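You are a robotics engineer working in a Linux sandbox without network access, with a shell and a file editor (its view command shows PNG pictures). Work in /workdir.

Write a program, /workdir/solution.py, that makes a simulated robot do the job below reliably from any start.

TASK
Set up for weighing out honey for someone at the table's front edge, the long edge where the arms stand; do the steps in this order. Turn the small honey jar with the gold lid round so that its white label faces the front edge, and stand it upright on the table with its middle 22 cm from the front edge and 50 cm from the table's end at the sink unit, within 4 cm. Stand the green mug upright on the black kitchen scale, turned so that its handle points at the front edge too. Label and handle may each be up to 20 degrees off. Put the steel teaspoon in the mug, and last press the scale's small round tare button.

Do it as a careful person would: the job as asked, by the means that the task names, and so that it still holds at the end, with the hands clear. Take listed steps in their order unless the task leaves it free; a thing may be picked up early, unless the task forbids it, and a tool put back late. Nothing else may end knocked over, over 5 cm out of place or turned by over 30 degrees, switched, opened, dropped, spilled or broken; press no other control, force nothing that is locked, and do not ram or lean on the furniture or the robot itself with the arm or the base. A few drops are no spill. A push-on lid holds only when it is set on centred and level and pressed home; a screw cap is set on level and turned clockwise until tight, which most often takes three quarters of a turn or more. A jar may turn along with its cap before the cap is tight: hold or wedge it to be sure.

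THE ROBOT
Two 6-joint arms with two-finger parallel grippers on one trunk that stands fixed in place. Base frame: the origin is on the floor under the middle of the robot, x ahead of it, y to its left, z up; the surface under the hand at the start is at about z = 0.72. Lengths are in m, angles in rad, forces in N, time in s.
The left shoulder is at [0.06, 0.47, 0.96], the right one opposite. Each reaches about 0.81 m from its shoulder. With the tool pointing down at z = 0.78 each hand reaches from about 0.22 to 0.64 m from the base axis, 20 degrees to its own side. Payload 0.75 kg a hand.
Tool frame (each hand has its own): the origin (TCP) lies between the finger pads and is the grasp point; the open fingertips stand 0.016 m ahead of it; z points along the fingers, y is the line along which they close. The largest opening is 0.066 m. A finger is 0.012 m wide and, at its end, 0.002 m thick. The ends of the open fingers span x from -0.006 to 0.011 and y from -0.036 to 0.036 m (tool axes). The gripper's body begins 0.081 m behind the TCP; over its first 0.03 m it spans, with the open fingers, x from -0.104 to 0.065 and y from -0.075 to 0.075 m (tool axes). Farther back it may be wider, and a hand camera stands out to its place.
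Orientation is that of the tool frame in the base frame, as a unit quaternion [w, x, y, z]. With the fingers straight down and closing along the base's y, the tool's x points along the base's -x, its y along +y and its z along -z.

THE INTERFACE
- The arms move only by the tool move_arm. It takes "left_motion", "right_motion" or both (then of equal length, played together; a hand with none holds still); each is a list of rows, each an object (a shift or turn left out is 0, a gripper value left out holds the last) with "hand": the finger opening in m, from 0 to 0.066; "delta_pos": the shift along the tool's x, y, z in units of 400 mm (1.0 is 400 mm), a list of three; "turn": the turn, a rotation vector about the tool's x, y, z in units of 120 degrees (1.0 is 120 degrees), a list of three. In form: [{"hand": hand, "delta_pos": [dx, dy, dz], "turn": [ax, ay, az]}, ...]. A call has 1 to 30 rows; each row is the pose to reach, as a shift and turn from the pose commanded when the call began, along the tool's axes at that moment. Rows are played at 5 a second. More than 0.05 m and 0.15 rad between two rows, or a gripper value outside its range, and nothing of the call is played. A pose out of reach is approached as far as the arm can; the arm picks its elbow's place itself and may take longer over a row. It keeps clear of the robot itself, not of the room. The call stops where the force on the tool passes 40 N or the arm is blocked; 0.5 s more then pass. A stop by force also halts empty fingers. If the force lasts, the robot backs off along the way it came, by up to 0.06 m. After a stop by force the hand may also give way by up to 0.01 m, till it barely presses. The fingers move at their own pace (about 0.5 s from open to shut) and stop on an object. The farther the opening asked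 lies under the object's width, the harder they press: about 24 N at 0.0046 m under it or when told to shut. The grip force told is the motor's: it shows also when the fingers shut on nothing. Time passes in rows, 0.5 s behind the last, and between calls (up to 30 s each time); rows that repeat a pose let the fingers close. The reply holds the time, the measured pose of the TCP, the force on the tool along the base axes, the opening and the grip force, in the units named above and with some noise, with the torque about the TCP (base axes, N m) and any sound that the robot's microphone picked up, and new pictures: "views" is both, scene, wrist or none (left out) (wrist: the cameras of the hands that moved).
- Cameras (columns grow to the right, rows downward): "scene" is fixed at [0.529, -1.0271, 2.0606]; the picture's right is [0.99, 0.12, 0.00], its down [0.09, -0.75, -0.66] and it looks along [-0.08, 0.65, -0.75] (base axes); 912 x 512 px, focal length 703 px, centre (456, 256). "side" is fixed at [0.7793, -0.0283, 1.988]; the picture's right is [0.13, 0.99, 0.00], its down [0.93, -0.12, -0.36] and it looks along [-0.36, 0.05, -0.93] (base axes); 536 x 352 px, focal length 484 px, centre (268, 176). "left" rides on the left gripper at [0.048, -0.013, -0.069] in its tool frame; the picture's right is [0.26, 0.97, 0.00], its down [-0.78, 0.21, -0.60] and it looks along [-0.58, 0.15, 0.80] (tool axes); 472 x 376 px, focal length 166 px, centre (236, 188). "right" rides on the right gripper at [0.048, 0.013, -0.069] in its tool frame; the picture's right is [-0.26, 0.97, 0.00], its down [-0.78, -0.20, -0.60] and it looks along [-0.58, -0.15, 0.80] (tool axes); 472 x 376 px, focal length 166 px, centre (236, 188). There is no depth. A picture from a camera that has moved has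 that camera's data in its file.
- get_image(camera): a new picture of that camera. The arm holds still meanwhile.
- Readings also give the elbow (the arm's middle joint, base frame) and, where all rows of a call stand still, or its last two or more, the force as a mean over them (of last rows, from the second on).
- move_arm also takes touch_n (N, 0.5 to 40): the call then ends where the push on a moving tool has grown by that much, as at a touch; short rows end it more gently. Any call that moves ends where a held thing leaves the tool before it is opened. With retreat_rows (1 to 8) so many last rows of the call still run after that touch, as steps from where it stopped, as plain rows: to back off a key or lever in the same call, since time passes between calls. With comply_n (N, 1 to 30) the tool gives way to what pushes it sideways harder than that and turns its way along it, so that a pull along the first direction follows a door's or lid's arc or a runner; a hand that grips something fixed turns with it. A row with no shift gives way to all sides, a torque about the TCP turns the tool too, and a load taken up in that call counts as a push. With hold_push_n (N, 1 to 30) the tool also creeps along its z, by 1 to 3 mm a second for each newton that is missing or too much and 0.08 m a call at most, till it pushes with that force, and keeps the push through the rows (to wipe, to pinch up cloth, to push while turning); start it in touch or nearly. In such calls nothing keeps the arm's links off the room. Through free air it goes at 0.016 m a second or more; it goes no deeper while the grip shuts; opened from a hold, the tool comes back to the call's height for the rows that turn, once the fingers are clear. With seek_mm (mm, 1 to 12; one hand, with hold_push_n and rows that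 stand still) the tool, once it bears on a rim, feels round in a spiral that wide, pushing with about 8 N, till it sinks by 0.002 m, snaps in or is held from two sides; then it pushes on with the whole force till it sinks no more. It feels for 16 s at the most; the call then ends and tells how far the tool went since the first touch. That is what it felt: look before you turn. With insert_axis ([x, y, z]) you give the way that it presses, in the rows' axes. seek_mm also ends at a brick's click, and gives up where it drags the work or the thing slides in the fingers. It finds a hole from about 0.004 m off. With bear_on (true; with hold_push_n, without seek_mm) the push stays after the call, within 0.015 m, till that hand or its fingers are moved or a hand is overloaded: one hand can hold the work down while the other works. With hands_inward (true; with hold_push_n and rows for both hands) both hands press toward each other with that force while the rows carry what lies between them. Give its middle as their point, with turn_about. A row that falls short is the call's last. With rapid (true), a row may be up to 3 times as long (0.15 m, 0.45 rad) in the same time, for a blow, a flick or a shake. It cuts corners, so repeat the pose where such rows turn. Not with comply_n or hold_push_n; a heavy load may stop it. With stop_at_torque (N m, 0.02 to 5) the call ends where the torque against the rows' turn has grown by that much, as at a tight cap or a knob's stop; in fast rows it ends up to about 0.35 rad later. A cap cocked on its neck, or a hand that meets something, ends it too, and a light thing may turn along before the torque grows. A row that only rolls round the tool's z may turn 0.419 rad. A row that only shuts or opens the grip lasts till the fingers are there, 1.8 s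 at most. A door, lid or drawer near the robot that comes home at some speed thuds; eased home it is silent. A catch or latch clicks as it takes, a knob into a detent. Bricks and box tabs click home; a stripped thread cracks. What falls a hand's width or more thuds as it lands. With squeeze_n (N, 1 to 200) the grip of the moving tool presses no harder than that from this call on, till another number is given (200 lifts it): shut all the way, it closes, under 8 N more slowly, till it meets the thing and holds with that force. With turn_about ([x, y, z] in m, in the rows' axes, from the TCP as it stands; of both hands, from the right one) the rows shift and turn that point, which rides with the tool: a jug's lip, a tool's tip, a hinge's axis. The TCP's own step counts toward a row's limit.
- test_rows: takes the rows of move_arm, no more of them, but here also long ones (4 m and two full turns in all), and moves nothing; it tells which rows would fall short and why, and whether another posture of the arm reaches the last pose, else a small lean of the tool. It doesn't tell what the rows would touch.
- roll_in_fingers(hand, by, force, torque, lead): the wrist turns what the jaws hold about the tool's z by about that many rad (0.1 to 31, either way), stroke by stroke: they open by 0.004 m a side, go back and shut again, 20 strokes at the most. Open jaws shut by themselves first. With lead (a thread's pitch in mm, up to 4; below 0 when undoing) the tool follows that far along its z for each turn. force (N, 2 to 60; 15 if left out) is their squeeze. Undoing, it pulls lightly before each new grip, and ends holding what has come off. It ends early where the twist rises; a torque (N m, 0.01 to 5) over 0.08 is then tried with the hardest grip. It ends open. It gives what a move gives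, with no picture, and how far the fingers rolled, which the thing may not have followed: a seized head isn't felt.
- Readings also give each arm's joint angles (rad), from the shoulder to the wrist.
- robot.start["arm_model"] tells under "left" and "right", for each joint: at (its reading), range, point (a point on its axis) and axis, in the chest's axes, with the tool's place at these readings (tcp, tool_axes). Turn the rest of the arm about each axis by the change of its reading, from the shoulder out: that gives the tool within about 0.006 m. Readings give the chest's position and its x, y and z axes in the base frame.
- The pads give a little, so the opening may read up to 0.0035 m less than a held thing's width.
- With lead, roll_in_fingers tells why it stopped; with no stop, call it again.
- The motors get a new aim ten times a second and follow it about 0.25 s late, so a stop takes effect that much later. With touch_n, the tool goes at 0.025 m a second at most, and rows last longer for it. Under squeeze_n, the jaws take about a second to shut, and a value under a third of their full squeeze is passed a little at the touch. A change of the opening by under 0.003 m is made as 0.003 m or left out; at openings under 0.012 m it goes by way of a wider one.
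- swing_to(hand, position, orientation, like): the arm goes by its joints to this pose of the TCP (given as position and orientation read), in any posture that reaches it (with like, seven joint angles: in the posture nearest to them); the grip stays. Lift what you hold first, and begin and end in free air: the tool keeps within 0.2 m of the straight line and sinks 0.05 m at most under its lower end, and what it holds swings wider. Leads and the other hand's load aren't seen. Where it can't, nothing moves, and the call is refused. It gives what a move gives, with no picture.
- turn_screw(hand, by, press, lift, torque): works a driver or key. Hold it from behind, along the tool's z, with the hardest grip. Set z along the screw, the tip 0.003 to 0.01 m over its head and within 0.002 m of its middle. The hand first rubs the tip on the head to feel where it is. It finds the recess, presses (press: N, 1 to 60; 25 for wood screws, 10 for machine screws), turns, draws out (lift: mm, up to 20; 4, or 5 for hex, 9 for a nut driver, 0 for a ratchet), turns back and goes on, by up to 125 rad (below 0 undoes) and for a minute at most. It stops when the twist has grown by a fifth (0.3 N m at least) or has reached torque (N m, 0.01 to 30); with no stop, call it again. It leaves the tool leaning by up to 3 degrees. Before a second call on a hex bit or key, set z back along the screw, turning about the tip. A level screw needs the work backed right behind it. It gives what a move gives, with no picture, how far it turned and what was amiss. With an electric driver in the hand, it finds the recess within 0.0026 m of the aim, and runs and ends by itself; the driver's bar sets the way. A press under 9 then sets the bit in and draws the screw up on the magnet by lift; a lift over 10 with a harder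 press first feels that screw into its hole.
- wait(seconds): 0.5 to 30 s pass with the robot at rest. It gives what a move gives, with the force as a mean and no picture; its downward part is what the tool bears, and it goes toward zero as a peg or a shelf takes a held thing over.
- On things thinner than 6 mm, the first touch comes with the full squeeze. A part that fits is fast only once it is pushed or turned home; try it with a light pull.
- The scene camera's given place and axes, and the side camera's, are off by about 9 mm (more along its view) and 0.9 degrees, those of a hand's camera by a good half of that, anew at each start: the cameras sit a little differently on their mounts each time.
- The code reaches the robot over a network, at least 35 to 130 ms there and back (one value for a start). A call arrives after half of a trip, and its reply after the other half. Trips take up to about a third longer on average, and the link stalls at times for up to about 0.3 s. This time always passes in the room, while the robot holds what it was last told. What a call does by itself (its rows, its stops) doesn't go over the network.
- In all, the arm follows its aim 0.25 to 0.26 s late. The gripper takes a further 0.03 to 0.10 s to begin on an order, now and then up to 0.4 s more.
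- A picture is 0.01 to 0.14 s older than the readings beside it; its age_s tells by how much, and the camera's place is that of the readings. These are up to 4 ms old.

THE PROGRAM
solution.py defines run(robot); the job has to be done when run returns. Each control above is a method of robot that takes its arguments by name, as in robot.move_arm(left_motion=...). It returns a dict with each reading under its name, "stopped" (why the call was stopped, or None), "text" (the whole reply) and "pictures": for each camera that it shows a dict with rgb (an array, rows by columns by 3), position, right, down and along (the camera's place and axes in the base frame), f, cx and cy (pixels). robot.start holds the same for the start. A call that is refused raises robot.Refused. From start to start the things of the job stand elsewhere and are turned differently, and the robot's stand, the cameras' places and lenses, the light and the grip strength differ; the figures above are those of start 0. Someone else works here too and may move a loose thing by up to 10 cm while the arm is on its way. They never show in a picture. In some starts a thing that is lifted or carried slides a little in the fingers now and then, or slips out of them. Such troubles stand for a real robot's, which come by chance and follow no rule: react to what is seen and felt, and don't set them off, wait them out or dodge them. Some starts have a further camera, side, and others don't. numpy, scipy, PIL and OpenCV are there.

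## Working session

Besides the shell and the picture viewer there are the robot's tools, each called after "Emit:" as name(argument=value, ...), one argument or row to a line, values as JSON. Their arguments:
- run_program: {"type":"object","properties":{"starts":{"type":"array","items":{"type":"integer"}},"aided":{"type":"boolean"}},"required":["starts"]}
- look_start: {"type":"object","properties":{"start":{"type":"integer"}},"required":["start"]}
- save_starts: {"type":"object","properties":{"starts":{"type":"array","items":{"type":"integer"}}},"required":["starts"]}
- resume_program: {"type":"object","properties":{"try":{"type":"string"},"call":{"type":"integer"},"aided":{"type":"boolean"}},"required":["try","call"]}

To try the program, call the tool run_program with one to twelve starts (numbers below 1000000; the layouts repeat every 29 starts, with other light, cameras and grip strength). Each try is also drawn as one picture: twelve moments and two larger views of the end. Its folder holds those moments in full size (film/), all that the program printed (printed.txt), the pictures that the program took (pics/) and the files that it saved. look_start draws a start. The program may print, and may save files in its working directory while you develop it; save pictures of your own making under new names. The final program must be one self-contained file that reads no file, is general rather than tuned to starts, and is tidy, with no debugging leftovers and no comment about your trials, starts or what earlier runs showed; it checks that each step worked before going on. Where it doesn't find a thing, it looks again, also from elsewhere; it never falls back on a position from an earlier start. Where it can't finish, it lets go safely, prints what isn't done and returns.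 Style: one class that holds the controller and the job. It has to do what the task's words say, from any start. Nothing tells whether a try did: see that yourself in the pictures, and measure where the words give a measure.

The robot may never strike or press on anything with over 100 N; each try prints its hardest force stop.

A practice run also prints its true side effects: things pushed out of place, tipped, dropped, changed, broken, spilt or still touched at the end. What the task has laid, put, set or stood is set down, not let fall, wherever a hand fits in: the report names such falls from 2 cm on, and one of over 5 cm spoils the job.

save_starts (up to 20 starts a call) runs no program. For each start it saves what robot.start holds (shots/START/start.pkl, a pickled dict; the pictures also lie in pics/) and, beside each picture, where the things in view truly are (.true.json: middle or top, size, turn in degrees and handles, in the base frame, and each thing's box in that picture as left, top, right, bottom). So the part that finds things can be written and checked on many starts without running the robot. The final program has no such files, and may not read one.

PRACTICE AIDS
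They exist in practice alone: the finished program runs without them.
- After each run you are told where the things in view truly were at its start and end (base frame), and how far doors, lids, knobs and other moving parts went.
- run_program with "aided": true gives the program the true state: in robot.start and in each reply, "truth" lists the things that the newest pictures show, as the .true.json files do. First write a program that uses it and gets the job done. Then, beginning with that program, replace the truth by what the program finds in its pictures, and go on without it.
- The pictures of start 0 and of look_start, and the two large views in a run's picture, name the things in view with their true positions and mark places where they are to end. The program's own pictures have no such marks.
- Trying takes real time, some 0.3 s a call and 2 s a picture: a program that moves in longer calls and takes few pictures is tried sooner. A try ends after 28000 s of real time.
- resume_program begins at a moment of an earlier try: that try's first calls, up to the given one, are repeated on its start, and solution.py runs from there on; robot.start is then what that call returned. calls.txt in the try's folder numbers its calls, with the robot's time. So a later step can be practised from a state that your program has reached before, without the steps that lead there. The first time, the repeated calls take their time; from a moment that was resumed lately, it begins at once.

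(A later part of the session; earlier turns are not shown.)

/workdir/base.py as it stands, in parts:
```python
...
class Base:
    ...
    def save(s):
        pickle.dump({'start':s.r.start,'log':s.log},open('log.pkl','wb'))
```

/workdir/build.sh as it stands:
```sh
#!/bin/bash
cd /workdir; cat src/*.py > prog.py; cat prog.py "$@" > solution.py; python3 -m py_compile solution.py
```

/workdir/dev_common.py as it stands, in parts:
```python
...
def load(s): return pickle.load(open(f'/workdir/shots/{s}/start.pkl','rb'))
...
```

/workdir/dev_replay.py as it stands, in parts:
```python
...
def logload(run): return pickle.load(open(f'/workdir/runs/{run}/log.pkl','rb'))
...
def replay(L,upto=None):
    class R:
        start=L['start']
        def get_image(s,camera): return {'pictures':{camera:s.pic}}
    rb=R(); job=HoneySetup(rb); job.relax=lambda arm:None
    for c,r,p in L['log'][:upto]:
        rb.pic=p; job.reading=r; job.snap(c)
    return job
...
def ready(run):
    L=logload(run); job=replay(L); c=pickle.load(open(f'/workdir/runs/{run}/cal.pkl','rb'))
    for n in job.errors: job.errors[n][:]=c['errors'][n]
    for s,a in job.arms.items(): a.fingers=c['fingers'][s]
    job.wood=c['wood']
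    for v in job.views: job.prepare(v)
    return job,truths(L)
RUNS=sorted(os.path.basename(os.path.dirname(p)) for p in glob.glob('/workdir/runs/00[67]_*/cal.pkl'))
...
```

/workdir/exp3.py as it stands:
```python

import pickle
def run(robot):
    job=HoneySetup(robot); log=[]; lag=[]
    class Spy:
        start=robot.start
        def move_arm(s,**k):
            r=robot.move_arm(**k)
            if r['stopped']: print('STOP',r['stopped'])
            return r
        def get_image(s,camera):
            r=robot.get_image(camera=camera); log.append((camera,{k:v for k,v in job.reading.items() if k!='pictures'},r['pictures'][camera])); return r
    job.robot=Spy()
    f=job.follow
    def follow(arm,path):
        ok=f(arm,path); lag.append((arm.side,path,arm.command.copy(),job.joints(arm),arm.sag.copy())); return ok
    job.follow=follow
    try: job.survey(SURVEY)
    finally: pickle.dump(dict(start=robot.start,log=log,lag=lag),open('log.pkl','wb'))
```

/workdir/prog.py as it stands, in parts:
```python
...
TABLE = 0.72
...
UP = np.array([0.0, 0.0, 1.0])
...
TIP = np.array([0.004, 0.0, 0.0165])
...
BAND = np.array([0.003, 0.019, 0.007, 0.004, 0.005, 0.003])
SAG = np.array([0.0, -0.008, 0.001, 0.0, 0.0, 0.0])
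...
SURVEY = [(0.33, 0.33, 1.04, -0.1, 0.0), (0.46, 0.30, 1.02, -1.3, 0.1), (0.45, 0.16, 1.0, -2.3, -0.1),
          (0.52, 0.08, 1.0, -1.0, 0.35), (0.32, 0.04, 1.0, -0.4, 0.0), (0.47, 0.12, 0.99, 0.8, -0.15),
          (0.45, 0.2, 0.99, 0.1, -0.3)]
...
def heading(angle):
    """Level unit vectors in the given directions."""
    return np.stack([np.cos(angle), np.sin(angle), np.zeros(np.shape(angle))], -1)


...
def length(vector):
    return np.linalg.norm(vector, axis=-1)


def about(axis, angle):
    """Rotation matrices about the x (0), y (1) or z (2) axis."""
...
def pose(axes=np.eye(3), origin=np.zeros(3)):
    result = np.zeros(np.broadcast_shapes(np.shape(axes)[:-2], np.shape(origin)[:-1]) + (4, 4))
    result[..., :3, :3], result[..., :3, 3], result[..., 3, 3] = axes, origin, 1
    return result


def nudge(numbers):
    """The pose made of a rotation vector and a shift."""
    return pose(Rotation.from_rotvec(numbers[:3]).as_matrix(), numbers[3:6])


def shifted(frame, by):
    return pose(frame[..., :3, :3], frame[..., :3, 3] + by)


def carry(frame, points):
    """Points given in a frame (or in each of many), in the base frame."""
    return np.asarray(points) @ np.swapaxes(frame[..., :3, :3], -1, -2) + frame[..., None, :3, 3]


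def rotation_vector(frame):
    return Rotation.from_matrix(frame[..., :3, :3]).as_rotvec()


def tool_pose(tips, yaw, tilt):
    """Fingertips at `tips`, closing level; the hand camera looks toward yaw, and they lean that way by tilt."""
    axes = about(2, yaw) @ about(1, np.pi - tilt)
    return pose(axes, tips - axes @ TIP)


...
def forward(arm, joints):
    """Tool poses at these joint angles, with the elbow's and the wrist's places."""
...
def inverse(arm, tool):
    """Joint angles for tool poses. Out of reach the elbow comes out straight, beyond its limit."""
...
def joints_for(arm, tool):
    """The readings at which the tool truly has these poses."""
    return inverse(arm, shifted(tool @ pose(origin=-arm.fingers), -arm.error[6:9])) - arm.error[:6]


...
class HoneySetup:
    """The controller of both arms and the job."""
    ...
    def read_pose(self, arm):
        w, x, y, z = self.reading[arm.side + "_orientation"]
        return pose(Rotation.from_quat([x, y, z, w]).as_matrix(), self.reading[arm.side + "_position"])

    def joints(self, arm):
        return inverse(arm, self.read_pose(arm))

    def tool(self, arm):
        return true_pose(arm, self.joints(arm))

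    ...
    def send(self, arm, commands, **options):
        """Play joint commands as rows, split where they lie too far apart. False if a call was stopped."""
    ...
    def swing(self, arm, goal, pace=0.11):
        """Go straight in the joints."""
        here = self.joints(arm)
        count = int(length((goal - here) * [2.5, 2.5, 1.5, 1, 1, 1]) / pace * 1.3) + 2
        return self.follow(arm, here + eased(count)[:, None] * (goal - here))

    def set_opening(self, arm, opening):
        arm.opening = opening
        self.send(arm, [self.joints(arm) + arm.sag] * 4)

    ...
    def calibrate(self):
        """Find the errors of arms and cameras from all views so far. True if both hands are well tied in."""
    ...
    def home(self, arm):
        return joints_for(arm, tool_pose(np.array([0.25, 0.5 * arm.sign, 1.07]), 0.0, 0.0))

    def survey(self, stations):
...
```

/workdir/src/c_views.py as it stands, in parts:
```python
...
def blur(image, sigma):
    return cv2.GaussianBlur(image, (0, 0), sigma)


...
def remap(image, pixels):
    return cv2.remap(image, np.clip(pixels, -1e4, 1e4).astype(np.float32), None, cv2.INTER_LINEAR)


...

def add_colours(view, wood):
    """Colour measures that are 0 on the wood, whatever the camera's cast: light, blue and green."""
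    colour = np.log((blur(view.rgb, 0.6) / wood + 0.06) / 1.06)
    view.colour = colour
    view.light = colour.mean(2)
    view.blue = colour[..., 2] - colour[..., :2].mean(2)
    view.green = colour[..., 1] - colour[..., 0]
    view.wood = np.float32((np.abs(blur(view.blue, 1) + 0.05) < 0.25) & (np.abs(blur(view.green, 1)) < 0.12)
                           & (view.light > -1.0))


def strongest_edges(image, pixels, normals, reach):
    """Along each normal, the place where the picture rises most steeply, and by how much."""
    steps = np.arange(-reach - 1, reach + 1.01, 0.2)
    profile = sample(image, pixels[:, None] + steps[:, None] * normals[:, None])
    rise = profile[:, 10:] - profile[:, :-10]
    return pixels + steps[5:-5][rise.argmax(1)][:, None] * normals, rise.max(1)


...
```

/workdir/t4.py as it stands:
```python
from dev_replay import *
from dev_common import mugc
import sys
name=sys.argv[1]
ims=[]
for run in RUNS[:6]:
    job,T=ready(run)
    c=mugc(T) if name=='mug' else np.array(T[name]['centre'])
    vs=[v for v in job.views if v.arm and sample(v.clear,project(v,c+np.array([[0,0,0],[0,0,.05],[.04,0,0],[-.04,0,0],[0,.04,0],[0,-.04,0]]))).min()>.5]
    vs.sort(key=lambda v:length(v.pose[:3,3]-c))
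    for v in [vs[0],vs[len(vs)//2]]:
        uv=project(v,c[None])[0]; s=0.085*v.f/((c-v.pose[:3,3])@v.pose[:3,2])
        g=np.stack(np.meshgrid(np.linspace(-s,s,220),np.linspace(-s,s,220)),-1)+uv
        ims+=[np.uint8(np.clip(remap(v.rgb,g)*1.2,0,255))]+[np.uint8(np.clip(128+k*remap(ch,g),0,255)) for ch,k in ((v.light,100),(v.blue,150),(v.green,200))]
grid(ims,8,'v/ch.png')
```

View /workdir/v/ch.png

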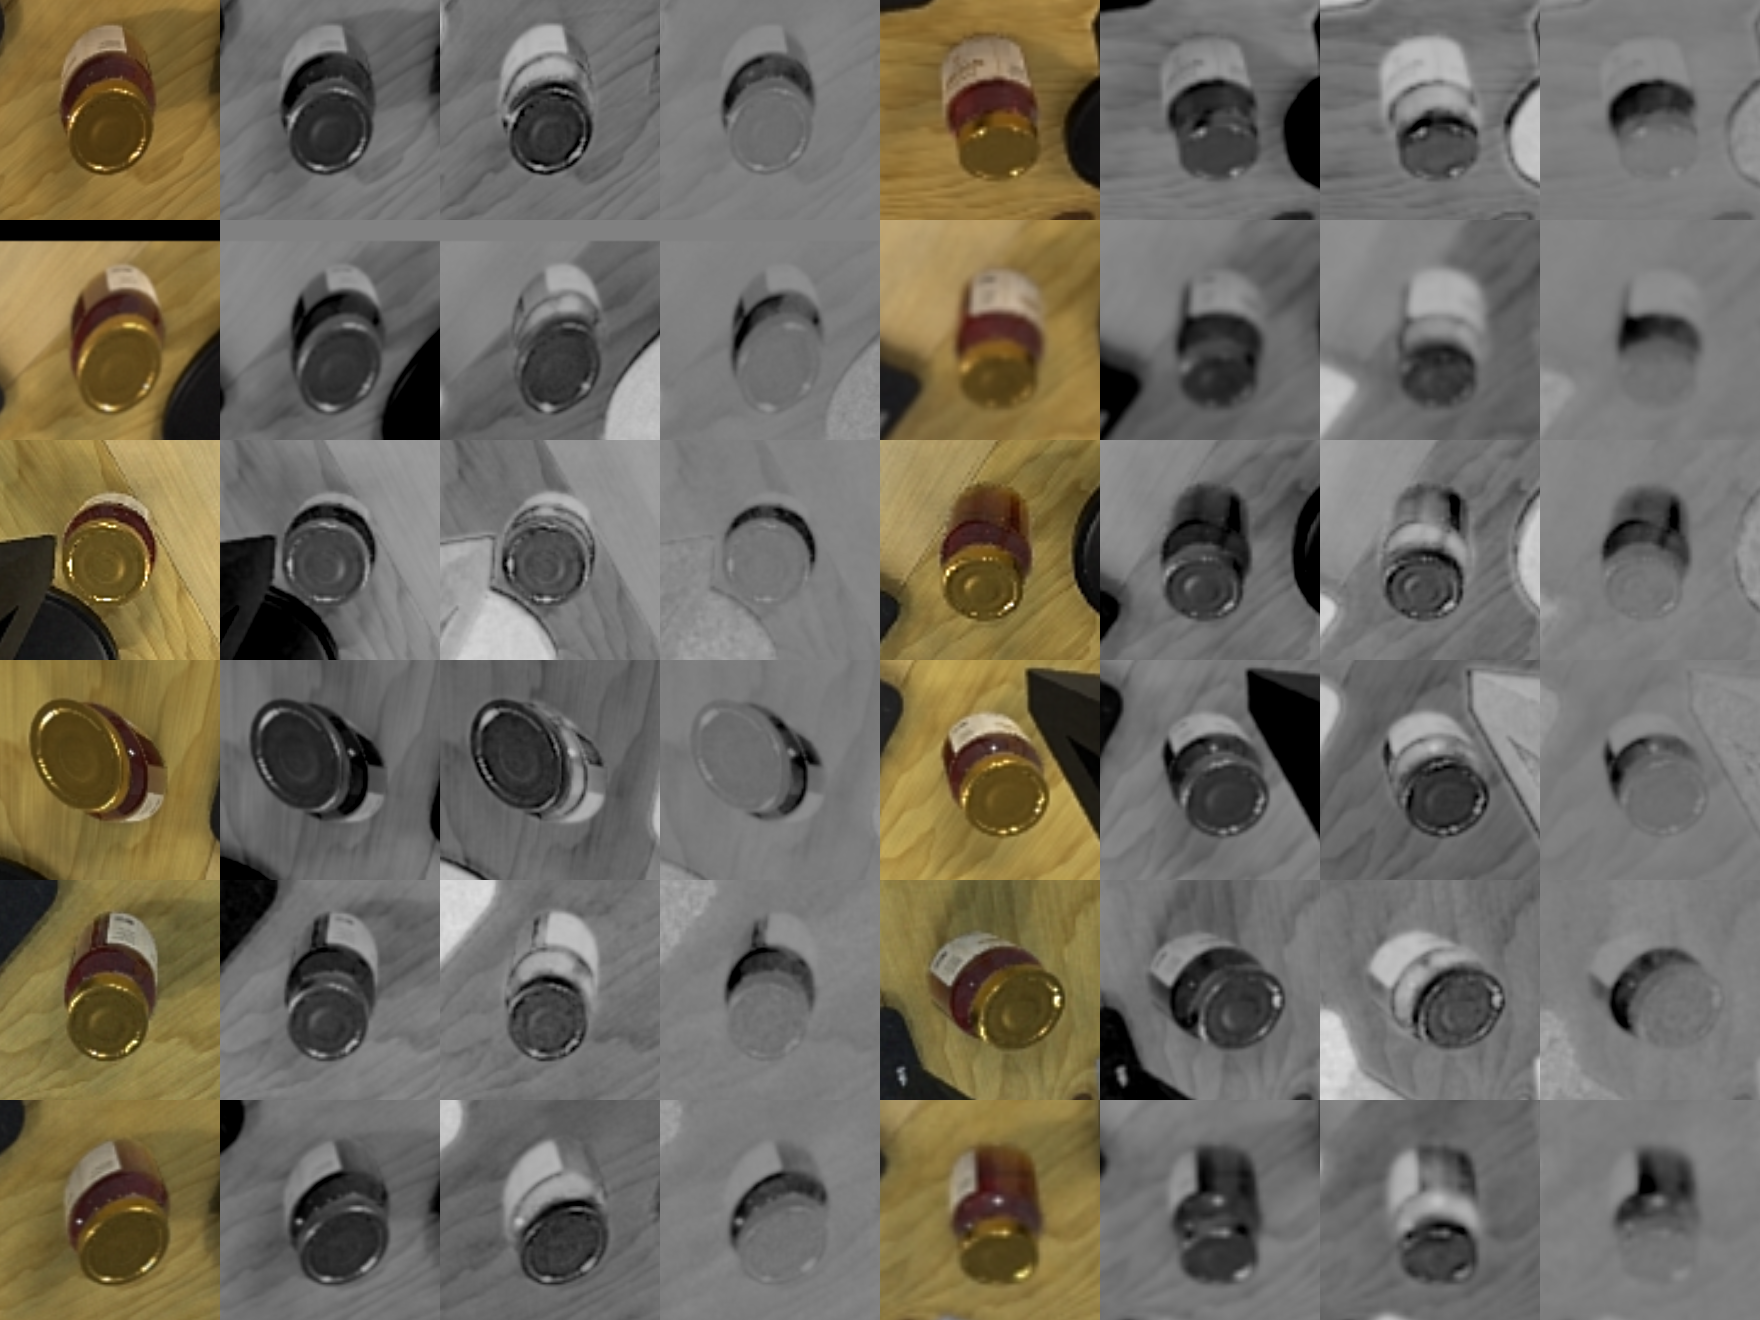

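```bash
cd /workdir && python3 t4.py mug && python3 -c "
from PIL import Image
Image.open('v/ch.png').resize((1320,990)).save('v/ch_mug.png')" && python3 t4.py teaspoon && python3 -c "
from PIL import Image
Image.open('v/ch.png').resize((1320,990)).save('v/ch_sp.png')"
```

```text
(no output)
```

View /workdir/v/ch_mug.png

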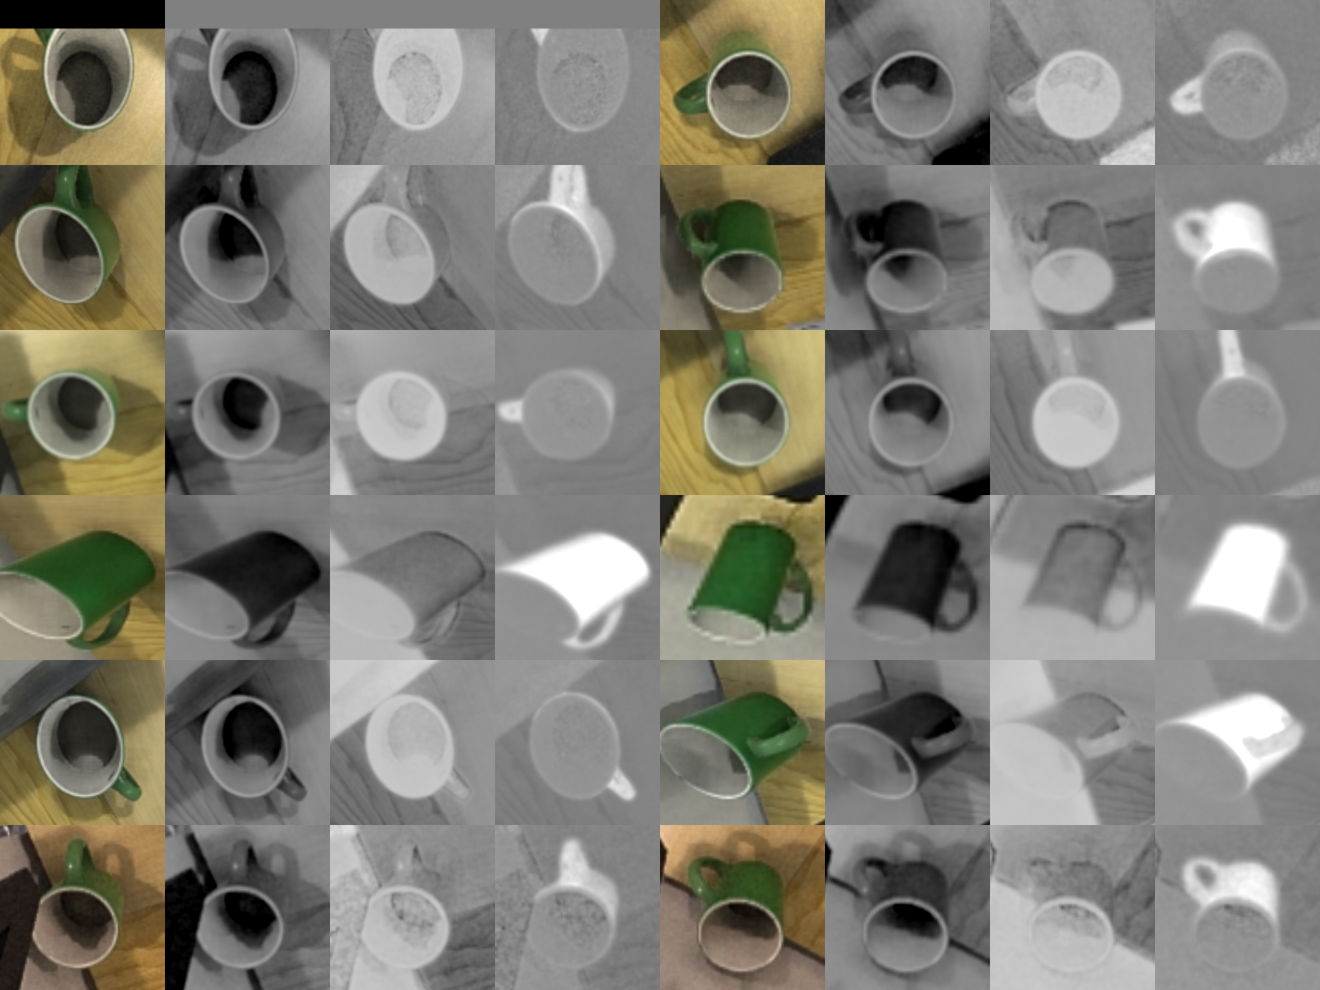

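View /workdir/v/ch_sp.png

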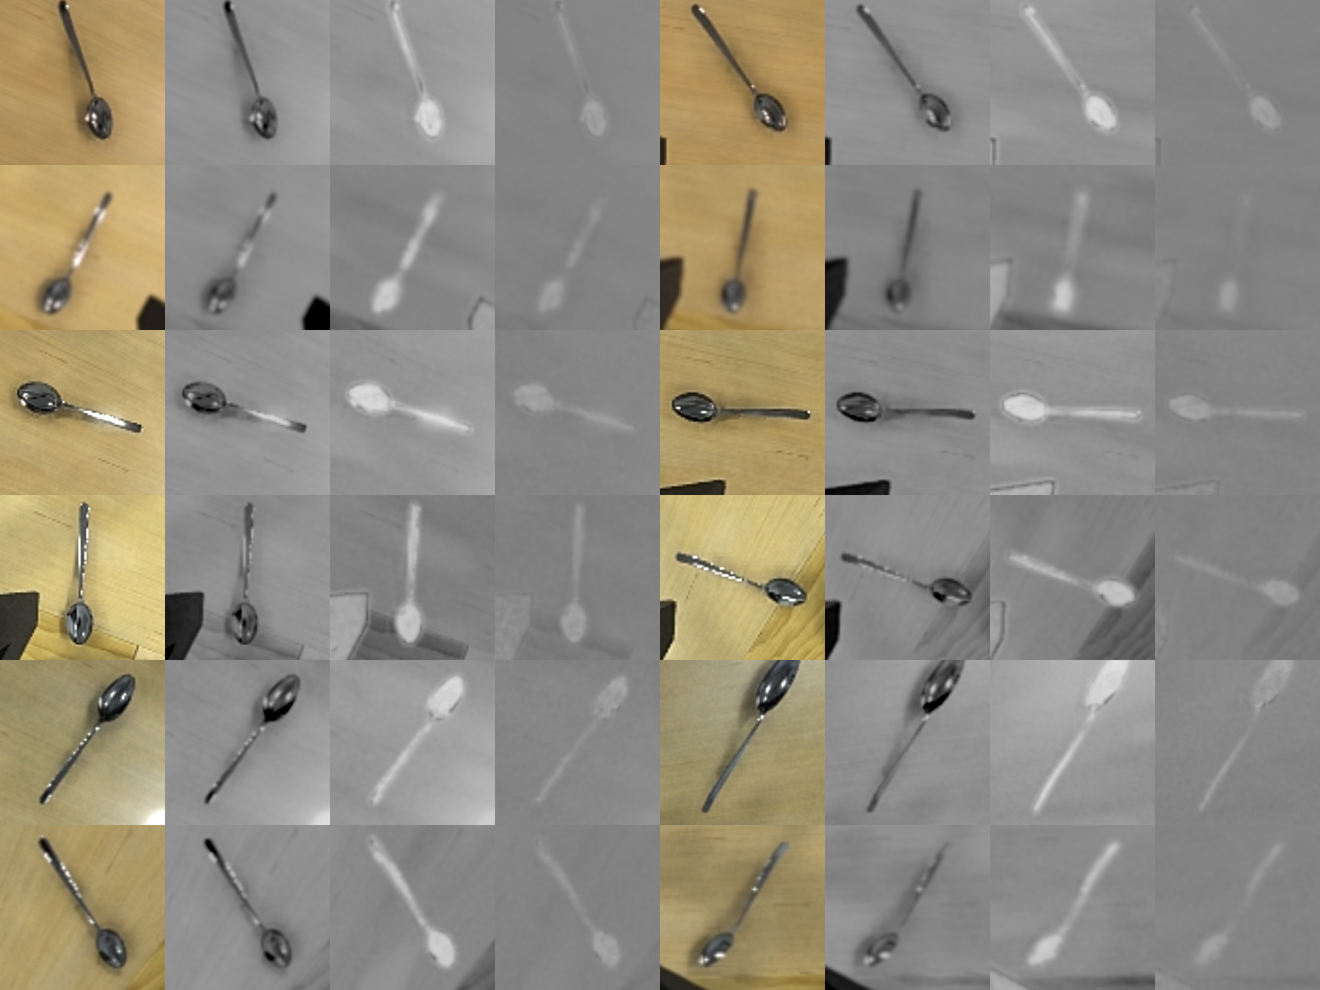

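```bash
cd /workdir && cat > t5.py <<'EOF'
from dev_replay import *
np.set_printoptions(precision=1,suppress=True,linewidth=170)
for run in RUNS[:6]:
    L=logload(run); job=replay(L,0)
    for side,arm in job.arms.items():
        job.reading=L['start']; T0=job.read_pose(arm)
        D=[(p,c,j) for s,p,c,j,sag in L['lag'] if s==side]
        C=np.array([c for p,c,j in D]); J=np.array([j for p,c,j in D])
        lead=[]
        for p,c,j in D:
            l=np.zeros(6)
            for st in np.diff(p,axis=0): l=np.clip(l+st/.003,-1,1)
            lead.append(l)
        lead=np.array(lead)
        def res(x):
            E=T0@nudge(x[:6])@np.linalg.inv(T0)
            c=inverse(arm,E@forward(arm,C)[0])
            r=c-J-lead*BAND; r[:,1:3]-=x[6:8]
            return (r/[.002,.006,.003,.002,.002,.002]).ravel()
        s=least_squares(res,np.zeros(8),x_scale=.01)
        nom=rotation_vector(np.linalg.inv(T0)@tool_pose(np.zeros(3),0.,0.))
        print(run,side,'rot',s.x[:3]*1e3,'nominal',nom*1e3,'shift',s.x[3:6]*1e3,'sag',s.x[6:]*1e3,'rms',np.sqrt((res(s.x).reshape(-1,6)**2).mean(0))*[2,6,3,2,2,2])
EOF
python3 t5.py
```

```text
006_start0 left rot [ 19.6 -16.   -1.5] nominal [12. -8. -2.] shift [  0.2   0.6 -10.6] sag [-20.9  -6.9] rms [ 0.8 10.4  2.8  2.3  1.9  1.9]
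006_start0 right rot [-15.8 -14.2  -0.8] nominal [-10.  -6.   0.] shift [-0.8  0.2 -8.1] sag [-19.1  -7. ] rms [ 0.9 11.   3.2  3.1  2.7  2.6]
006_start3 left rot [ 19.6 -14.2  -1.6] nominal [12. -6. -0.] shift [  0.2   0.3 -10.9] sag [-19.9  -5.5] rms [1.3 8.3 4.4 2.6 2.1 3.2]
006_start3 right rot [-12.3 -15.9   0. ] nominal [-8. -8.  0.] shift [-0.6 -0.1 -7.2] sag [-17.4 -11. ] rms [ 1.2 10.5  4.4  2.6  4.1  2. ]
006_start4 left rot [-12.3 -10.9  -1.2] nominal [-24. -28.   2.] shift [ 1.1 -0.8 -5.1] sag [-18.1  -4. ] rms [0.8 8.5 3.  2.5 3.  3.2]
006_start4 right rot [-14.2 -12.5   0.8] nominal [-8. -8. -6.] shift [ 0.5 -0.7 -5.8] sag [-17.   -6.9] rms [0.9 9.6 5.4 1.8 5.7 3.3]
006_start6 left rot [22.6 -9.1 -0.8] nominal [14. -6. -2.] shift [ -0.1   0.7 -11.3] sag [-17.2  -6.2] rms [ 1.  10.1  3.7  1.8  3.4  2.7]
006_start6 right rot [ -7.2 -14.6  -0.8] nominal [-6. -8.  2.] shift [-0.1 -0.3 -4.6] sag [-17.2 -11. ] rms [ 1.  10.9  4.2  1.7  2.9  2.7]
006_start8 left rot [ 17.1 -12.9  -1. ] nominal [12. -8. -2.] shift [-0.9 -0.2 -9.1] sag [-13.9  -9.6] rms [ 1.7 10.6  3.   3.1  3.5  2.8]
006_start8 right rot [-11.3 -13.9   1. ] nominal [-8. -6.  2.] shift [-0.3 -0.2 -6.3] sag [-15.6  -6.9] rms [1.5 9.3 4.9 3.2 3.6 4. ]
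006_start9 left rot [-10.4 -18.4  -1.4] nominal [-24. -28.   0.] shift [ 0.1 -0.1 -7.1] sag [-22.4  -8.6] rms [2.6 9.9 4.2 3.  3.9 4. ]
006_start9 right rot [-17.1 -18.4   3.2] nominal [-10.  -8.   2.] shift [  0.7  -0.8 -10.6] sag [-24.4  -5.5] rms [ 1.9 12.3  8.   2.   5.5  3.5]
```

```bash
cd /workdir && cat > exp4.py <<'EOF'

import pickle
def run(robot):
    np.set_printoptions(precision=1,suppress=True,linewidth=170)
    job=HoneySetup(robot); log=[]; lag=[]
    class Spy:
        start=robot.start
        def move_arm(s,**k):
            r=robot.move_arm(**k)
            if r['stopped']: print('STOP',r['stopped'], r['text'])
            return r
        def get_image(s,camera):
            r=robot.get_image(camera=camera); log.append((camera,{k:v for k,v in job.reading.items() if k!='pictures'},r['pictures'][camera])); return r
    job.robot=Spy()
    f=job.follow
    def follow(arm,path):
        ok=f(arm,path); lag.append((arm.side,path,arm.command.copy(),job.joints(arm),arm.sag.copy())); arm.sag=SAG.copy(); return ok
    job.follow=follow
    for arm in job.arms.values():
        T=shifted(job.read_pose(arm),0.02*UP); x,y,z,w=Rotation.from_matrix(T[:3,:3]).as_quat()
        job.reading=robot.swing_to(hand=arm.side,position=T[:3,3].tolist(),orientation=[w,x,y,z],like=job.reading[arm.side+'_joint angles'])
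        print(job.reading['text'][:300]); arm.command=inverse(arm,T); print('lag',(arm.command-job.joints(arm))*1e3)
    try:
        job.survey(SURVEY)
        pickle.dump(dict(start=robot.start,log=log,lag=lag),open('log.pkl','wb'))
        job.calibrate()
        arm=job.arms['left']
        T={t['name']:t for t in robot.start['truth']}
        c=np.array(T['kitchen scale pan']['top'])
        tips=np.array([c[0],c[1]+0.17,0.84])
        job.swing(arm,joints_for(arm,tool_pose(tips+0.15*UP,0.0,0.0)))
        job.set_opening(arm,0.0)
        job.follow(arm,joints_for(arm,tool_pose(tips+np.linspace(0.15,-0.1,20)[:,None]*UP,np.zeros(20),np.zeros(20))))
        for z in np.arange(0.738,0.695,-0.003):
            tips[2]=z; f0=job.joints(arm)
            g=joints_for(arm,tool_pose(tips,0.0,0.0))
            if z>0.737: g0=g; lead=arm.command-g
            ok=job.send(arm,[g+lead])
            print(round(z,3),carry(job.tool(arm),[TIP])[0]*1e3,job.reading['left_force'],(arm.command-job.joints(arm))*1e3)
            if not ok: break
        job.follow(arm,joints_for(arm,tool_pose(tips+np.linspace(0.03,0.06,5)[:,None]*UP,np.zeros(5),np.zeros(5))))
        tips[2]=0.70
        job.send(arm,[joints_for(arm,tool_pose(tips,0.0,0.0))],touch_n=15)
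        print(carry(job.tool(arm),[TIP])[0]*1e3,job.reading['left_force'])
        lag.clear()
        job.follow(arm,joints_for(arm,tool_pose(tips+np.linspace(0.03,0.3,15)[:,None]*UP,np.zeros(15),np.zeros(15))))
        for x, y, z, yaw, tilt in SURVEY:
            job.swing(arm, joints_for(arm, tool_pose(np.array([x, y, z]), yaw, tilt)))
        job.swing(arm,job.home(arm))
        pickle.dump(lag,open('lag2.pkl','wb'))
    finally: pass
EOF
python3 - <<'EOF'
import pickle
L=pickle.load(open('/workdir/runs/006_start0/log.pkl','rb'))
print(L['start'].keys()); print(L['start']['truth'][:4])
EOF
./build.sh exp4.py
```

```text
dict_keys(['stopped', 'text', 'time', 'left_position', 'left_orientation', 'left_force', 'left_ft_torque', 'left_grip_width', 'left_finger_force', 'left_joint angles', 'left_elbow', 'right_position', 'right_orientation', 'right_force', 'right_ft_torque', 'right_grip_width', 'right_finger_force', 'right_joint angles', 'right_elbow', 'chest position', 'chest axes', 'truth', 'pictures', 'arm_model'])
[{'name': 'honey jar', 'centre': [0.585, 0.06, 0.768], 'size': [0.07, 0.07, 0.096], 'yaw': -52.0, 'tilt': 0, 'foot_top_z': [0.72, 0.816]}, {'name': 'pale worktable top', 'top': [0.578, 0.36, 0.72], 'size': [1.45, 0.735], 'yaw': -90.0}, {'name': 'mug', 'centre': [0.489, -0.249, 0.767], 'size': [0.116, 0.078, 0.095], 'yaw': -18.0, 'tilt': 0, 'foot_top_z': [0.72, 0.815], 'handles': [[0.54, -0.265, 0.775]]}, {'name': 'kitchen scale pan', 'top': [0.418, -0.05, 0.738], 'size': [0.146, 0.14], 'yaw': -90.0}]
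```

Emit:
run_program(
  starts=[11],
  aided=true,
)

```text
start 11: the program ran to its end; ended at 216 s after 88 calls; force stops 1, the hardest at 46 N; side effects: none; picture: runs/007_start11/film.png
truly, at the start (base frame, m): honey jar middle [0.578, 0.068, 0.768], turned -83.0 degrees; pale worktable top top [0.578, 0.36, 0.72], turned -90.0 degrees; mug middle [0.485, -0.316, 0.767], turned -107.0 degrees; kitchen scale pan top [0.418, -0.05, 0.738], turned -90.0 degrees; teaspoon middle [0.372, 0.358, 0.727], turned 108.0 degrees; kitchen scale tare button middle [0.314, -0.105, 0.739], slid to -0.0 (shut 0.0, open 0.002); kitchen scale middle [0.4, -0.05, 0.729], turned -90.0 degrees; kettle lid middle [0.609, 0.559, 0.926], turned to -0.0 degrees (shut 0.0, open 78.0); kettle switch middle [0.522, 0.498, 0.937], turned to 0.0 degrees (shut 0.0, open 14.0); electric kettle middle [0.58, 0.539, 0.829], turned -145.0 degrees; lid middle [0.578, 0.068, 0.812], turned -83.0 degrees; cup middle [0.701, 0.839, 0.755], turned 115.0 degrees; saucer middle [0.707, 0.827, 0.729], turned -90.0 degrees; drink sachet middle [0.697, 0.954, 0.725], turned -87.0 degrees; tear strip middle [0.671, -0.15, 0.725], turned -90.0 degrees
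truly, at the end (base frame, m): honey jar middle [0.578, 0.068, 0.768], turned -83.0 degrees; pale worktable top top [0.578, 0.36, 0.72], turned -90.0 degrees; mug middle [0.485, -0.316, 0.767], turned -107.0 degrees; kitchen scale pan top [0.418, -0.05, 0.738], turned -90.0 degrees; teaspoon middle [0.372, 0.358, 0.727], turned 108.0 degrees; kitchen scale tare button middle [0.314, -0.105, 0.739], slid to -0.0 (shut 0.0, open 0.002); kettle switch middle [0.522, 0.498, 0.937], turned to 0.0 degrees (shut 0.0, open 14.0); sponge middle [0.45, -0.72, 0.926]; kettle lid middle [0.609, 0.559, 0.926], turned to -0.0 degrees (shut 0.0, open 78.0); electric kettle middle [0.58, 0.539, 0.829], turned -145.0 degrees
truly, parts that move: kitchen scale tare button slides from 0 (shut) to 2 (open) mm: -0 at the start, -0 to -0 on the way, -0 at the end; kettle lid turns from 0 (shut) to 78 (open) degrees: -0 at the start, -0 to -0 on the way, -0 at the end; kettle switch turns from 0 (shut) to 14 (open) degrees: 0 at the start, 0 to 0 on the way, 0 at the end; top left sink unit drawer slides from 0 (shut) to 475 (open) mm: 0 at the start, 0 to 0 on the way, 0 at the end
11 [412.7 123.2 720. ] [-15.9, 16.5, 28.7] [  1.3  29.3  -6.3  -2.8 -30.5   5.3]
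STOP stopped in row 1 (left hand): the force on the tool passed its limit at 46 N (the readings are from after the stop); the commanded pose is now the measured one time: 163.3
left_position: [0.4163, 0.1267, 0.7351]
left_orientation: [-0.014, -0.004, 1.0, 0.018]
left_force: [-8.0, 8.1, 22.6]
left_ft_torque: [0.13, 0.15, 0.05]
left_grip_width: 0.001
left_finger_force: 2.5
left_joint angles: [0.77, 0.845, 0.0, 1.37, -0.007, 0.972, 0.782]
left_elbow: [0.2499, 0.2871, 1.115]
right_position: [0.2509, -0.501, 1.0852]
right_orientation: [0.003, 0.002, 1.0, -0.003]
right_force: [0.4, -0.1, 1.4]
right_ft_torque: [0.05, -0.05, 0.02]
right_grip_width: 0.0659
right_finger_force: 0.1
right_joint angles: [-0.157, -0.548, 0.0, 1.991, -0.005, 1.691, -0.155]
right_elbow: [-0.044, -0.454, 1.2469]
left joints allow a turn about the tool's z of: [3.84, -2.269]
chest position: [-0.0003, 0.0001, 0.96]
chest axes: [[1.0, 0.0, 0.0005], [0.0, 1.0, -0.0001], [-0.0005, 0.0001, 1.0]]
stops so far: 1, the hardest at 46 N
stopped in row 1 (left hand): the force on the tool passed its limit at 46 N (the readings are from after the stop); the commanded pose is now the measured one
0.708 [412.9 123.1 720. ] [-8.0, 8.1, 22.6] [0. 0. 0. 0. 0. 0.]
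STOP stopped in row 2 (left hand): the force on the tool changed by as much as was asked; the commanded pose now lies on the row's line, as far along as the tool got time: 168.2
left_position: [0.423, 0.1232, 0.742]
left_orientation: [-0.003, 0.0, 1.0, 0.01]
left_force: [4.7, -3.8, -4.2]
left_ft_torque: [-0.29, -0.2, 0.02]
left_grip_width: 0.0
left_finger_force: 0.1
left_joint angles: [0.766, 0.836, 0.0, 1.361, -0.01, 0.963, 0.771]
left_elbow: [0.2489, 0.2879, 1.1167]
right_position: [0.2508, -0.501, 1.085]
right_orientation: [0.003, 0.001, 1.0, -0.003]
right_force: [1.2, -0.5, 1.1]
right_ft_torque: [0.05, -0.03, 0.04]
right_grip_width: 0.0659
right_finger_force: 0.0
right_joint angles: [-0.155, -0.548, 0.0, 1.993, -0.005, 1.691, -0.155]
right_elbow: [-0.044, -0.454, 1.2469]
left joints allow a turn about the tool's z of: [3.84, -2.269]
chest position: [0.0002, -0.0, 0.96]
chest axes: [[1.0, 0.0, 0.0], [0.0, 1.0, 0.0], [0.0, 0.0, 1.0]]
stops so far: 1, the hardest at 46 N
stopped in row 2 (left hand): the force on the tool changed by as much as was asked; the commanded pose now lies on the row's line, as far along as the tool got
[420.  119.3 727. ] [4.7, -3.8, -4.2]
```

```bash
cd /workdir && grep -v -E '^(left_|right_|chest|stops so|left joints)' runs/007_start11/printed.txt | cut -c1-220 | head -30; cat > t5.py <<'EOF'
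from dev_replay import *
np.set_printoptions(precision=1,suppress=True,linewidth=170)
run='007_start11'
L=logload(run); job=replay(L,0)
for lag in (L['lag'],pickle.load(open(f'runs/{run}/lag2.pkl','rb'))):
    for side,arm in job.arms.items():
        D=[(p,c,j) for s,p,c,j,sag in lag if s==side]
        print(side)
        for p,c,j in D:
            l=np.zeros(6)
            for st in np.diff(p,axis=0): l=np.clip(l+st/.003,-1,1)
            T,e,w=forward(arm,j)
            print(l.round(),(c-j)*1e3,'reach elbow %.2f wrist %.2f tool %.2f'%tuple(length((x-arm.shoulder)[:2]) for x in (e,w,T[:3,3])))
EOF
python3 t5.py
```

```text
time: 0.8
lag [ -0.1  -4.6 -18.2  -2.7   6.9  -0. ]
time: 1.7
lag [ -0.4  -5.5 -15.6  -0.4   5.5  -0.3]
0.738 [413.1 123.  729.8] [2.5, -2.0, 4.8] [ 0.5 -8.7  1.9 -1.1 -2.2  3.4]
0.735 [412.6 123.2 727.4] [1.5, -0.7, 5.0] [ 0.8 -8.   2.9 -1.1 -6.7  3.7]
0.732 [412.6 123.2 724.4] [2.7, -2.2, 5.1] [ 0.9 -6.3 -0.6 -1.1 -2.1  3.8]
0.729 [412.5 123.1 722.1] [2.0, -2.0, 4.2] [ 1.2 -5.  -0.5 -1.1 -3.5  4.1]
0.726 [412.4 123.3 720.1] [-0.1, -1.6, 7.5] [ 1.  -2.4 -1.8 -1.2 -4.8  4. ]
0.723 [412.5 123.3 720.1] [-0.8, 2.0, 12.8] [  0.9   3.7  -2.   -1.2 -10.6   3.9]
0.72 [412.5 123.3 720.1] [-3.2, 3.2, 15.6] [  0.9  10.   -2.8  -1.2 -16.1   3.9]
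0.717 [412.6 123.2 720.1] [-6.9, 6.9, 19.2] [  0.9  16.   -2.9  -1.2 -22.    3.9]
0.714 [412.6 123.2 720. ] [-13.2, 13.6, 23.3] [  0.9  22.2  -3.9  -1.2 -27.2   3.9]
0.711 [412.7 123.2 720. ] [-15.9, 16.5, 28.7] [  1.3  29.3  -6.3  -2.8 -30.5   5.3]
STOP stopped in row 1 (left hand): the force on the tool passed its limit at 46 N (the readings are from after the stop); the commanded pose is now the measured one time: 163.3
stopped in row 1 (left hand): the force on the tool passed its limit at 46 N (the readings are from after the stop); the commanded pose is now the measured one
0.708 [412.9 123.1 720. ] [-8.0, 8.1, 22.6] [0. 0. 0. 0. 0. 0.]
STOP stopped in row 2 (left hand): the force on the tool changed by as much as was asked; the commanded pose now lies on the row's line, as far along as the tool got time: 168.2
stopped in row 2 (left hand): the force on the tool changed by as much as was asked; the commanded pose now lies on the row's line, as far along as the tool got
[420.  119.3 727. ] [4.7, -3.8, -4.2]
left
[-1. -1.  1. -0.  1. -1.] [ -5.7 -23.2   4.7  -1.6   1.3  -1.8] reach elbow 0.10 wrist 0.20 tool 0.19
[-1.  1. -1. -0. -1. -1.] [ -0.6  -1.1 -16.3  -1.3  -3.    3.3] reach elbow 0.01 wrist 0.31 tool 0.31
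[ 1.  1. -1. -1. -1.  1.] [  4.3  -3.7 -12.6  -4.6  -0.2   5.2] reach elbow 0.13 wrist 0.43 tool 0.44
[-1.  1. -1.  1.  1.  1.] [ -3.7  -1.2 -17.3   3.3  -0.7   0.4] reach elbow 0.20 wrist 0.50 tool 0.50
[ 1.  1. -1. -1. -1. -1.] [  1.9 -15.5   4.7  -3.5 -16.4  -6.2] reach elbow 0.25 wrist 0.54 tool 0.60
[-1. -1.  1.  1.  1. -1.] [ -3.4 -53.6  13.7   4.7  -4.5  -6. ] reach elbow 0.21 wrist 0.51 tool 0.51
[ 1.  1. -1. -1.  1. -1.] [  3.9  -7.  -10.2  -6.4  -3.2  -1.5] reach elbow 0.25 wrist 0.55 tool 0.54
[ 1. -1.  1. -1.  1.  1.] [  2.3 -52.4   9.   -4.7  -1.7   7.9] reach elbow 0.23 wrist 0.53 tool 0.48
[ 1. -1.  1.  1. -1.  1.] [  2.5 -18.2   6.1   4.5  -4.3   8.6] reach elbow 0.10 wrist 0.19 tool 0.20
right
[-1. -1.  1. -0.  1. -1.] [ -4.3 -22.2  -0.3  -1.1   3.   -0.4] reach elbow 0.10 wrist 0.20 tool 0.19
[ 1.  1. -1.  0. -1.  1.] [-0.6 -3.3 -8.6  1.  -6.7 -2.6] reach elbow 0.01 wrist 0.31 tool 0.31
[-1.  1. -1.  1. -1. -1.] [ -6.1  -0.8 -14.7   6.6  -0.3  -7.1] reach elbow 0.13 wrist 0.43 tool 0.44
[ 1.  1. -1. -1.  1. -1.] [  4.1  -9.  -10.1  -4.2   1.6  -4.7] reach elbow 0.20 wrist 0.50 tool 0.50
[-1.  1. -1.  1. -1.  1.] [-3.1 -9.8 -8.1  3.  -5.   3.3] reach elbow 0.24 wrist 0.54 tool 0.60
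[ 1. -1.  1. -1.  1.  1.] [  5.  -37.6 -22.1  -2.    9.6   7.7] reach elbow 0.21 wrist 0.51 tool 0.50
[-1.  1. -1.  1.  1.  1.] [ -1.3 -11.5  -0.3   4.4  -5.7   5.7] reach elbow 0.25 wrist 0.55 tool 0.54
[-1. -1.  1.  1.  1. -1.] [ -3.8 -51.8   3.6   6.7   1.9  -6.1] reach elbow 0.23 wrist 0.53 tool 0.48
[-1. -1.  1. -1. -1. -1.] [ -1.2 -22.5  -0.1   0.4   1.   -2.7] reach elbow 0.10 wrist 0.20 tool 0.20
left
[ 0.  1. -1. -0.  1.  0.] [ 0.8  7.6  8.4  2.8 -8.8 -4. ] reach elbow 0.21 wrist 0.51 tool 0.50
[ 1. -1.  1.  1. -1.  1.] [-12.  -10.5  17.1  10.7 -10.3  -7.8] reach elbow 0.01 wrist 0.31 tool 0.30
[ 1.  1. -1. -1. -1.  1.] [ -5.5  15.3   0.9   9.8 -15.6  -0.6] reach elbow 0.12 wrist 0.42 tool 0.43
[-1.  1. -1.  1.  1.  1.] [ -7.5  13.8   7.6   6.6 -10.4   1.9] reach elbow 0.20 wrist 0.50 tool 0.49
[ 1.  1. -1. -1. -1. -1.] [ -1.8  -4.3  38.2   5.4 -33.8  -8. ] reach elbow 0.25 wrist 0.54 tool 0.60
[-1. -1.  1.  1.  1. -1.] [ -4.9 -27.   23.7  -1.6 -10.1 -13.1] reach elbow 0.21 wrist 0.51 tool 0.50
[ 1.  1. -1. -1.  1. -1.] [ -0.7 -12.2  59.3   5.7 -40.5  -1.7] reach elbow 0.26 wrist 0.55 tool 0.54
[ 1. -1.  1. -1.  1.  1.] [ -3.6 -29.   22.7   9.2 -13.   -4. ] reach elbow 0.23 wrist 0.53 tool 0.48
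[ 1. -1.  1.  1. -1.  1.] [-30.9 -15.5  17.6  24.4  -9.1 -26.8] reach elbow 0.10 wrist 0.19 tool 0.19
right
```

```bash
cd /workdir
python3 t2.py 007_start11 | head -1
python3 - <<'EOF'
import re
s=open('/workdir/src/c_views.py').read()
old=s[s.index('def add_colours'):s.index('def strongest_edges')]
new='''def add_colours(view, wood):
    """Colour measures that are 0 on the wood, whatever the camera's cast: light, blue and green."""
    colour = np.log((blur(view.rgb, 0.6) / wood + 0.06) / 1.06)
    view.light = colour.mean(2)
    view.blue = colour[..., 2] - colour[..., :2].mean(2)
    view.green = colour[..., 1] - colour[..., 0]
    view.wood = np.float32((np.abs(blur(view.blue, 1) + 0.05) < 0.25) & (np.abs(blur(view.green, 1)) < 0.12)
                           & (view.light > -1.0))
    view.layers = np.dstack([view.light, view.blue, view.green, view.clear])


'''
open('/workdir/src/c_views.py','w').write(s.replace(old,new))
EOF
cat > src/d_find.py <<'EOF'


# ---------------------------------------------------------------- finding things
# A shape is a table of probes. Each says: in this colour measure, this point of the thing stands out
# against these two others, for a camera on the side of this normal.

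LIGHT, BLUE, GREEN = np.eye(3)


def probes(points, first, second, normals, measure):
    return np.stack(np.broadcast_arrays(points, first, second, normals, measure), -2).reshape(-1, 5, 3)


def circle(count):
    return heading(np.linspace(0, 2 * np.pi, count, endpoint=False))


def likeness(views, shape, frames):
    """How well the views show the shape at each pose (at most 1), and how much of it they could see."""
    points = np.float32(np.insert(shape[:, :3].reshape(-1, 3), 3, 1, axis=1))
    normals, measures = np.float32(shape[:, 3]), np.float32(shape[:, 4])
    total, seen = np.zeros((2, len(frames)))
    for view in views:
        lens_matrix = np.array([[view.f, 0, view.centre[0]], [0, view.f, view.centre[1]], [0, 0, 1]])
        eye = np.float32(np.einsum("ni,nij->nj", view.pose[:3, 3] - frames[:, :3, 3], frames[:, :3, :3]))
        matrices = np.float32(lens_matrix @ np.linalg.inv(view.pose)[:3] @ frames)
        for part in np.array_split(np.arange(len(frames)), len(frames) // 2000 + 1):
            u, v, depth = np.moveaxis(matrices[part], 1, 0) @ points.T
            depth = np.maximum(depth, 1e-4)
            values = cv2.remap(view.layers, u / depth, v / depth, cv2.INTER_LINEAR).reshape(len(part), -1, 3, 4)
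            level = sum(values[..., k] * measures[:, k, None] for k in range(3))
            distance = length(eye[part])[:, None]
            facing = (eye[part] @ normals.T - (normals * points[::3, :3]).sum(1)) / distance
            weight = (values[..., 0, 3] * values[..., 1, 3] * values[..., 2, 3] * np.clip(4 * facing, 0, 1)
                      * np.minimum(view.f / distance / 600, 1) ** 2)
            total[part] += (weight * np.tanh(level[..., 0] - np.maximum(level[..., 1], level[..., 2]))).mean(1)
            seen[part] += weight.mean(1)
    return total / (seen + 0.05), seen


def standing(places):
    """Upright poses from rows of x, y, z and yaw."""
    return pose(about(2, places[..., 3]), places[..., :3])
EOF
./build.sh exp3.py
cat > t6.py <<'EOF'
from dev_replay import *
from dev_common import mugc
D=[ready(r) for r in RUNS]
def best(views,shape,c,yaw=0.,span=.004):
    g=np.array([[c[0]+a,c[1]+b,TABLE,yaw] for a in np.linspace(-span,span,9) for b in np.linspace(-span,span,9)])
    s=likeness(views,shape,standing(g))[0]; return s.max(),g[s.argmax(),:2]-c[:2]
def scan(name,fn,rs,zs,centre):
    print(name,'cols z',np.round(zs,4))
    for r in rs:
        print('%.4f'%r,np.array([np.mean([best([v for v in j.views if v.arm],fn(r,z),centre(T))[0] for j,T in D]) for z in zs]))
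o=circle(32); jar=lambda T:np.array(T['honey jar']['centre'])
d=.0012
scan('lid top',lambda r,z:probes(o*(r-d)+z*UP,o*(r+d)+z*UP,o*(r+d)+z*UP,-o,-2*BLUE),np.arange(.027,.0331,.001),np.arange(.092,.1031,.0015),jar)
scan('lid bottom',lambda r,z:probes(o*(r-d)+(z+d)*UP,o*(r+d)+(z-d)*UP,o*(r+d)+(z-d)*UP,o,GREEN-BLUE),np.arange(.027,.0331,.001),np.arange(.080,.0911,.0015),jar)
d=.003
scan('rim',lambda r,z:probes(o*r+z*UP,o*(r+d)+z*UP,o*(r-d)+z*UP,UP,3*LIGHT),np.arange(.034,.0401,.001),np.arange(.090,.1,.0015),mugc)
EOF
time python3 t6.py
```

```text
007_start11 True {'scene': 1854, 'right': 4885, 'left': 6636, 'side': 1735} 23.2 s
lid top cols z [0.092 0.093 0.095 0.097 0.098 0.1   0.101 0.102]
0.0270 [0.183 0.207 0.223 0.271 0.299 0.299 0.285 0.268]
0.0280 [0.203 0.224 0.273 0.293 0.294 0.284 0.267 0.255]
0.0290 [0.227 0.266 0.275 0.275 0.274 0.261 0.25  0.229]
0.0300 [0.247 0.254 0.252 0.257 0.25  0.234 0.21  0.19 ]
0.0310 [0.231 0.227 0.235 0.231 0.213 0.198 0.182 0.158]
0.0320 [0.205 0.21  0.207 0.199 0.184 0.17  0.151 0.14 ]
0.0330 [0.189 0.186 0.179 0.172 0.16  0.145 0.131 0.118]
lid bottom cols z [0.08  0.082 0.083 0.085 0.086 0.087 0.089 0.09 ]
0.0270 [0.337 0.355 0.365 0.368 0.358 0.346 0.324 0.291]
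0.0280 [0.315 0.341 0.359 0.369 0.369 0.359 0.342 0.319]
0.0290 [0.283 0.315 0.344 0.363 0.373 0.373 0.363 0.34 ]
0.0300 [0.246 0.279 0.312 0.34  0.36  0.37  0.373 0.363]
0.0310 [0.209 0.242 0.274 0.305 0.331 0.35  0.363 0.365]
0.0320 [0.173 0.204 0.236 0.266 0.293 0.317 0.336 0.348]
0.0330 [0.141 0.167 0.197 0.227 0.255 0.279 0.302 0.319]
rim cols z [0.09  0.091 0.093 0.095 0.096 0.098 0.099]
0.0340 [-0.058 -0.05  -0.04  -0.045 -0.049 -0.06  -0.083]
0.0350 [-0.049 -0.035 -0.018 -0.008 -0.009 -0.029 -0.047]
0.0360 [-0.019  0.043  0.122  0.189  0.205  0.161  0.093]
0.0370 [0.015 0.115 0.219 0.298 0.314 0.23  0.108]
0.0380 [-0.039  0.028  0.086  0.128  0.116  0.056 -0.025]
0.0390 [-0.134 -0.118 -0.104 -0.101 -0.12  -0.146 -0.157]
0.0400 [-0.151 -0.144 -0.134 -0.125 -0.127 -0.128 -0.136]
real	0m7.168s
user	0m5.981s
sys	0m0.986s
```

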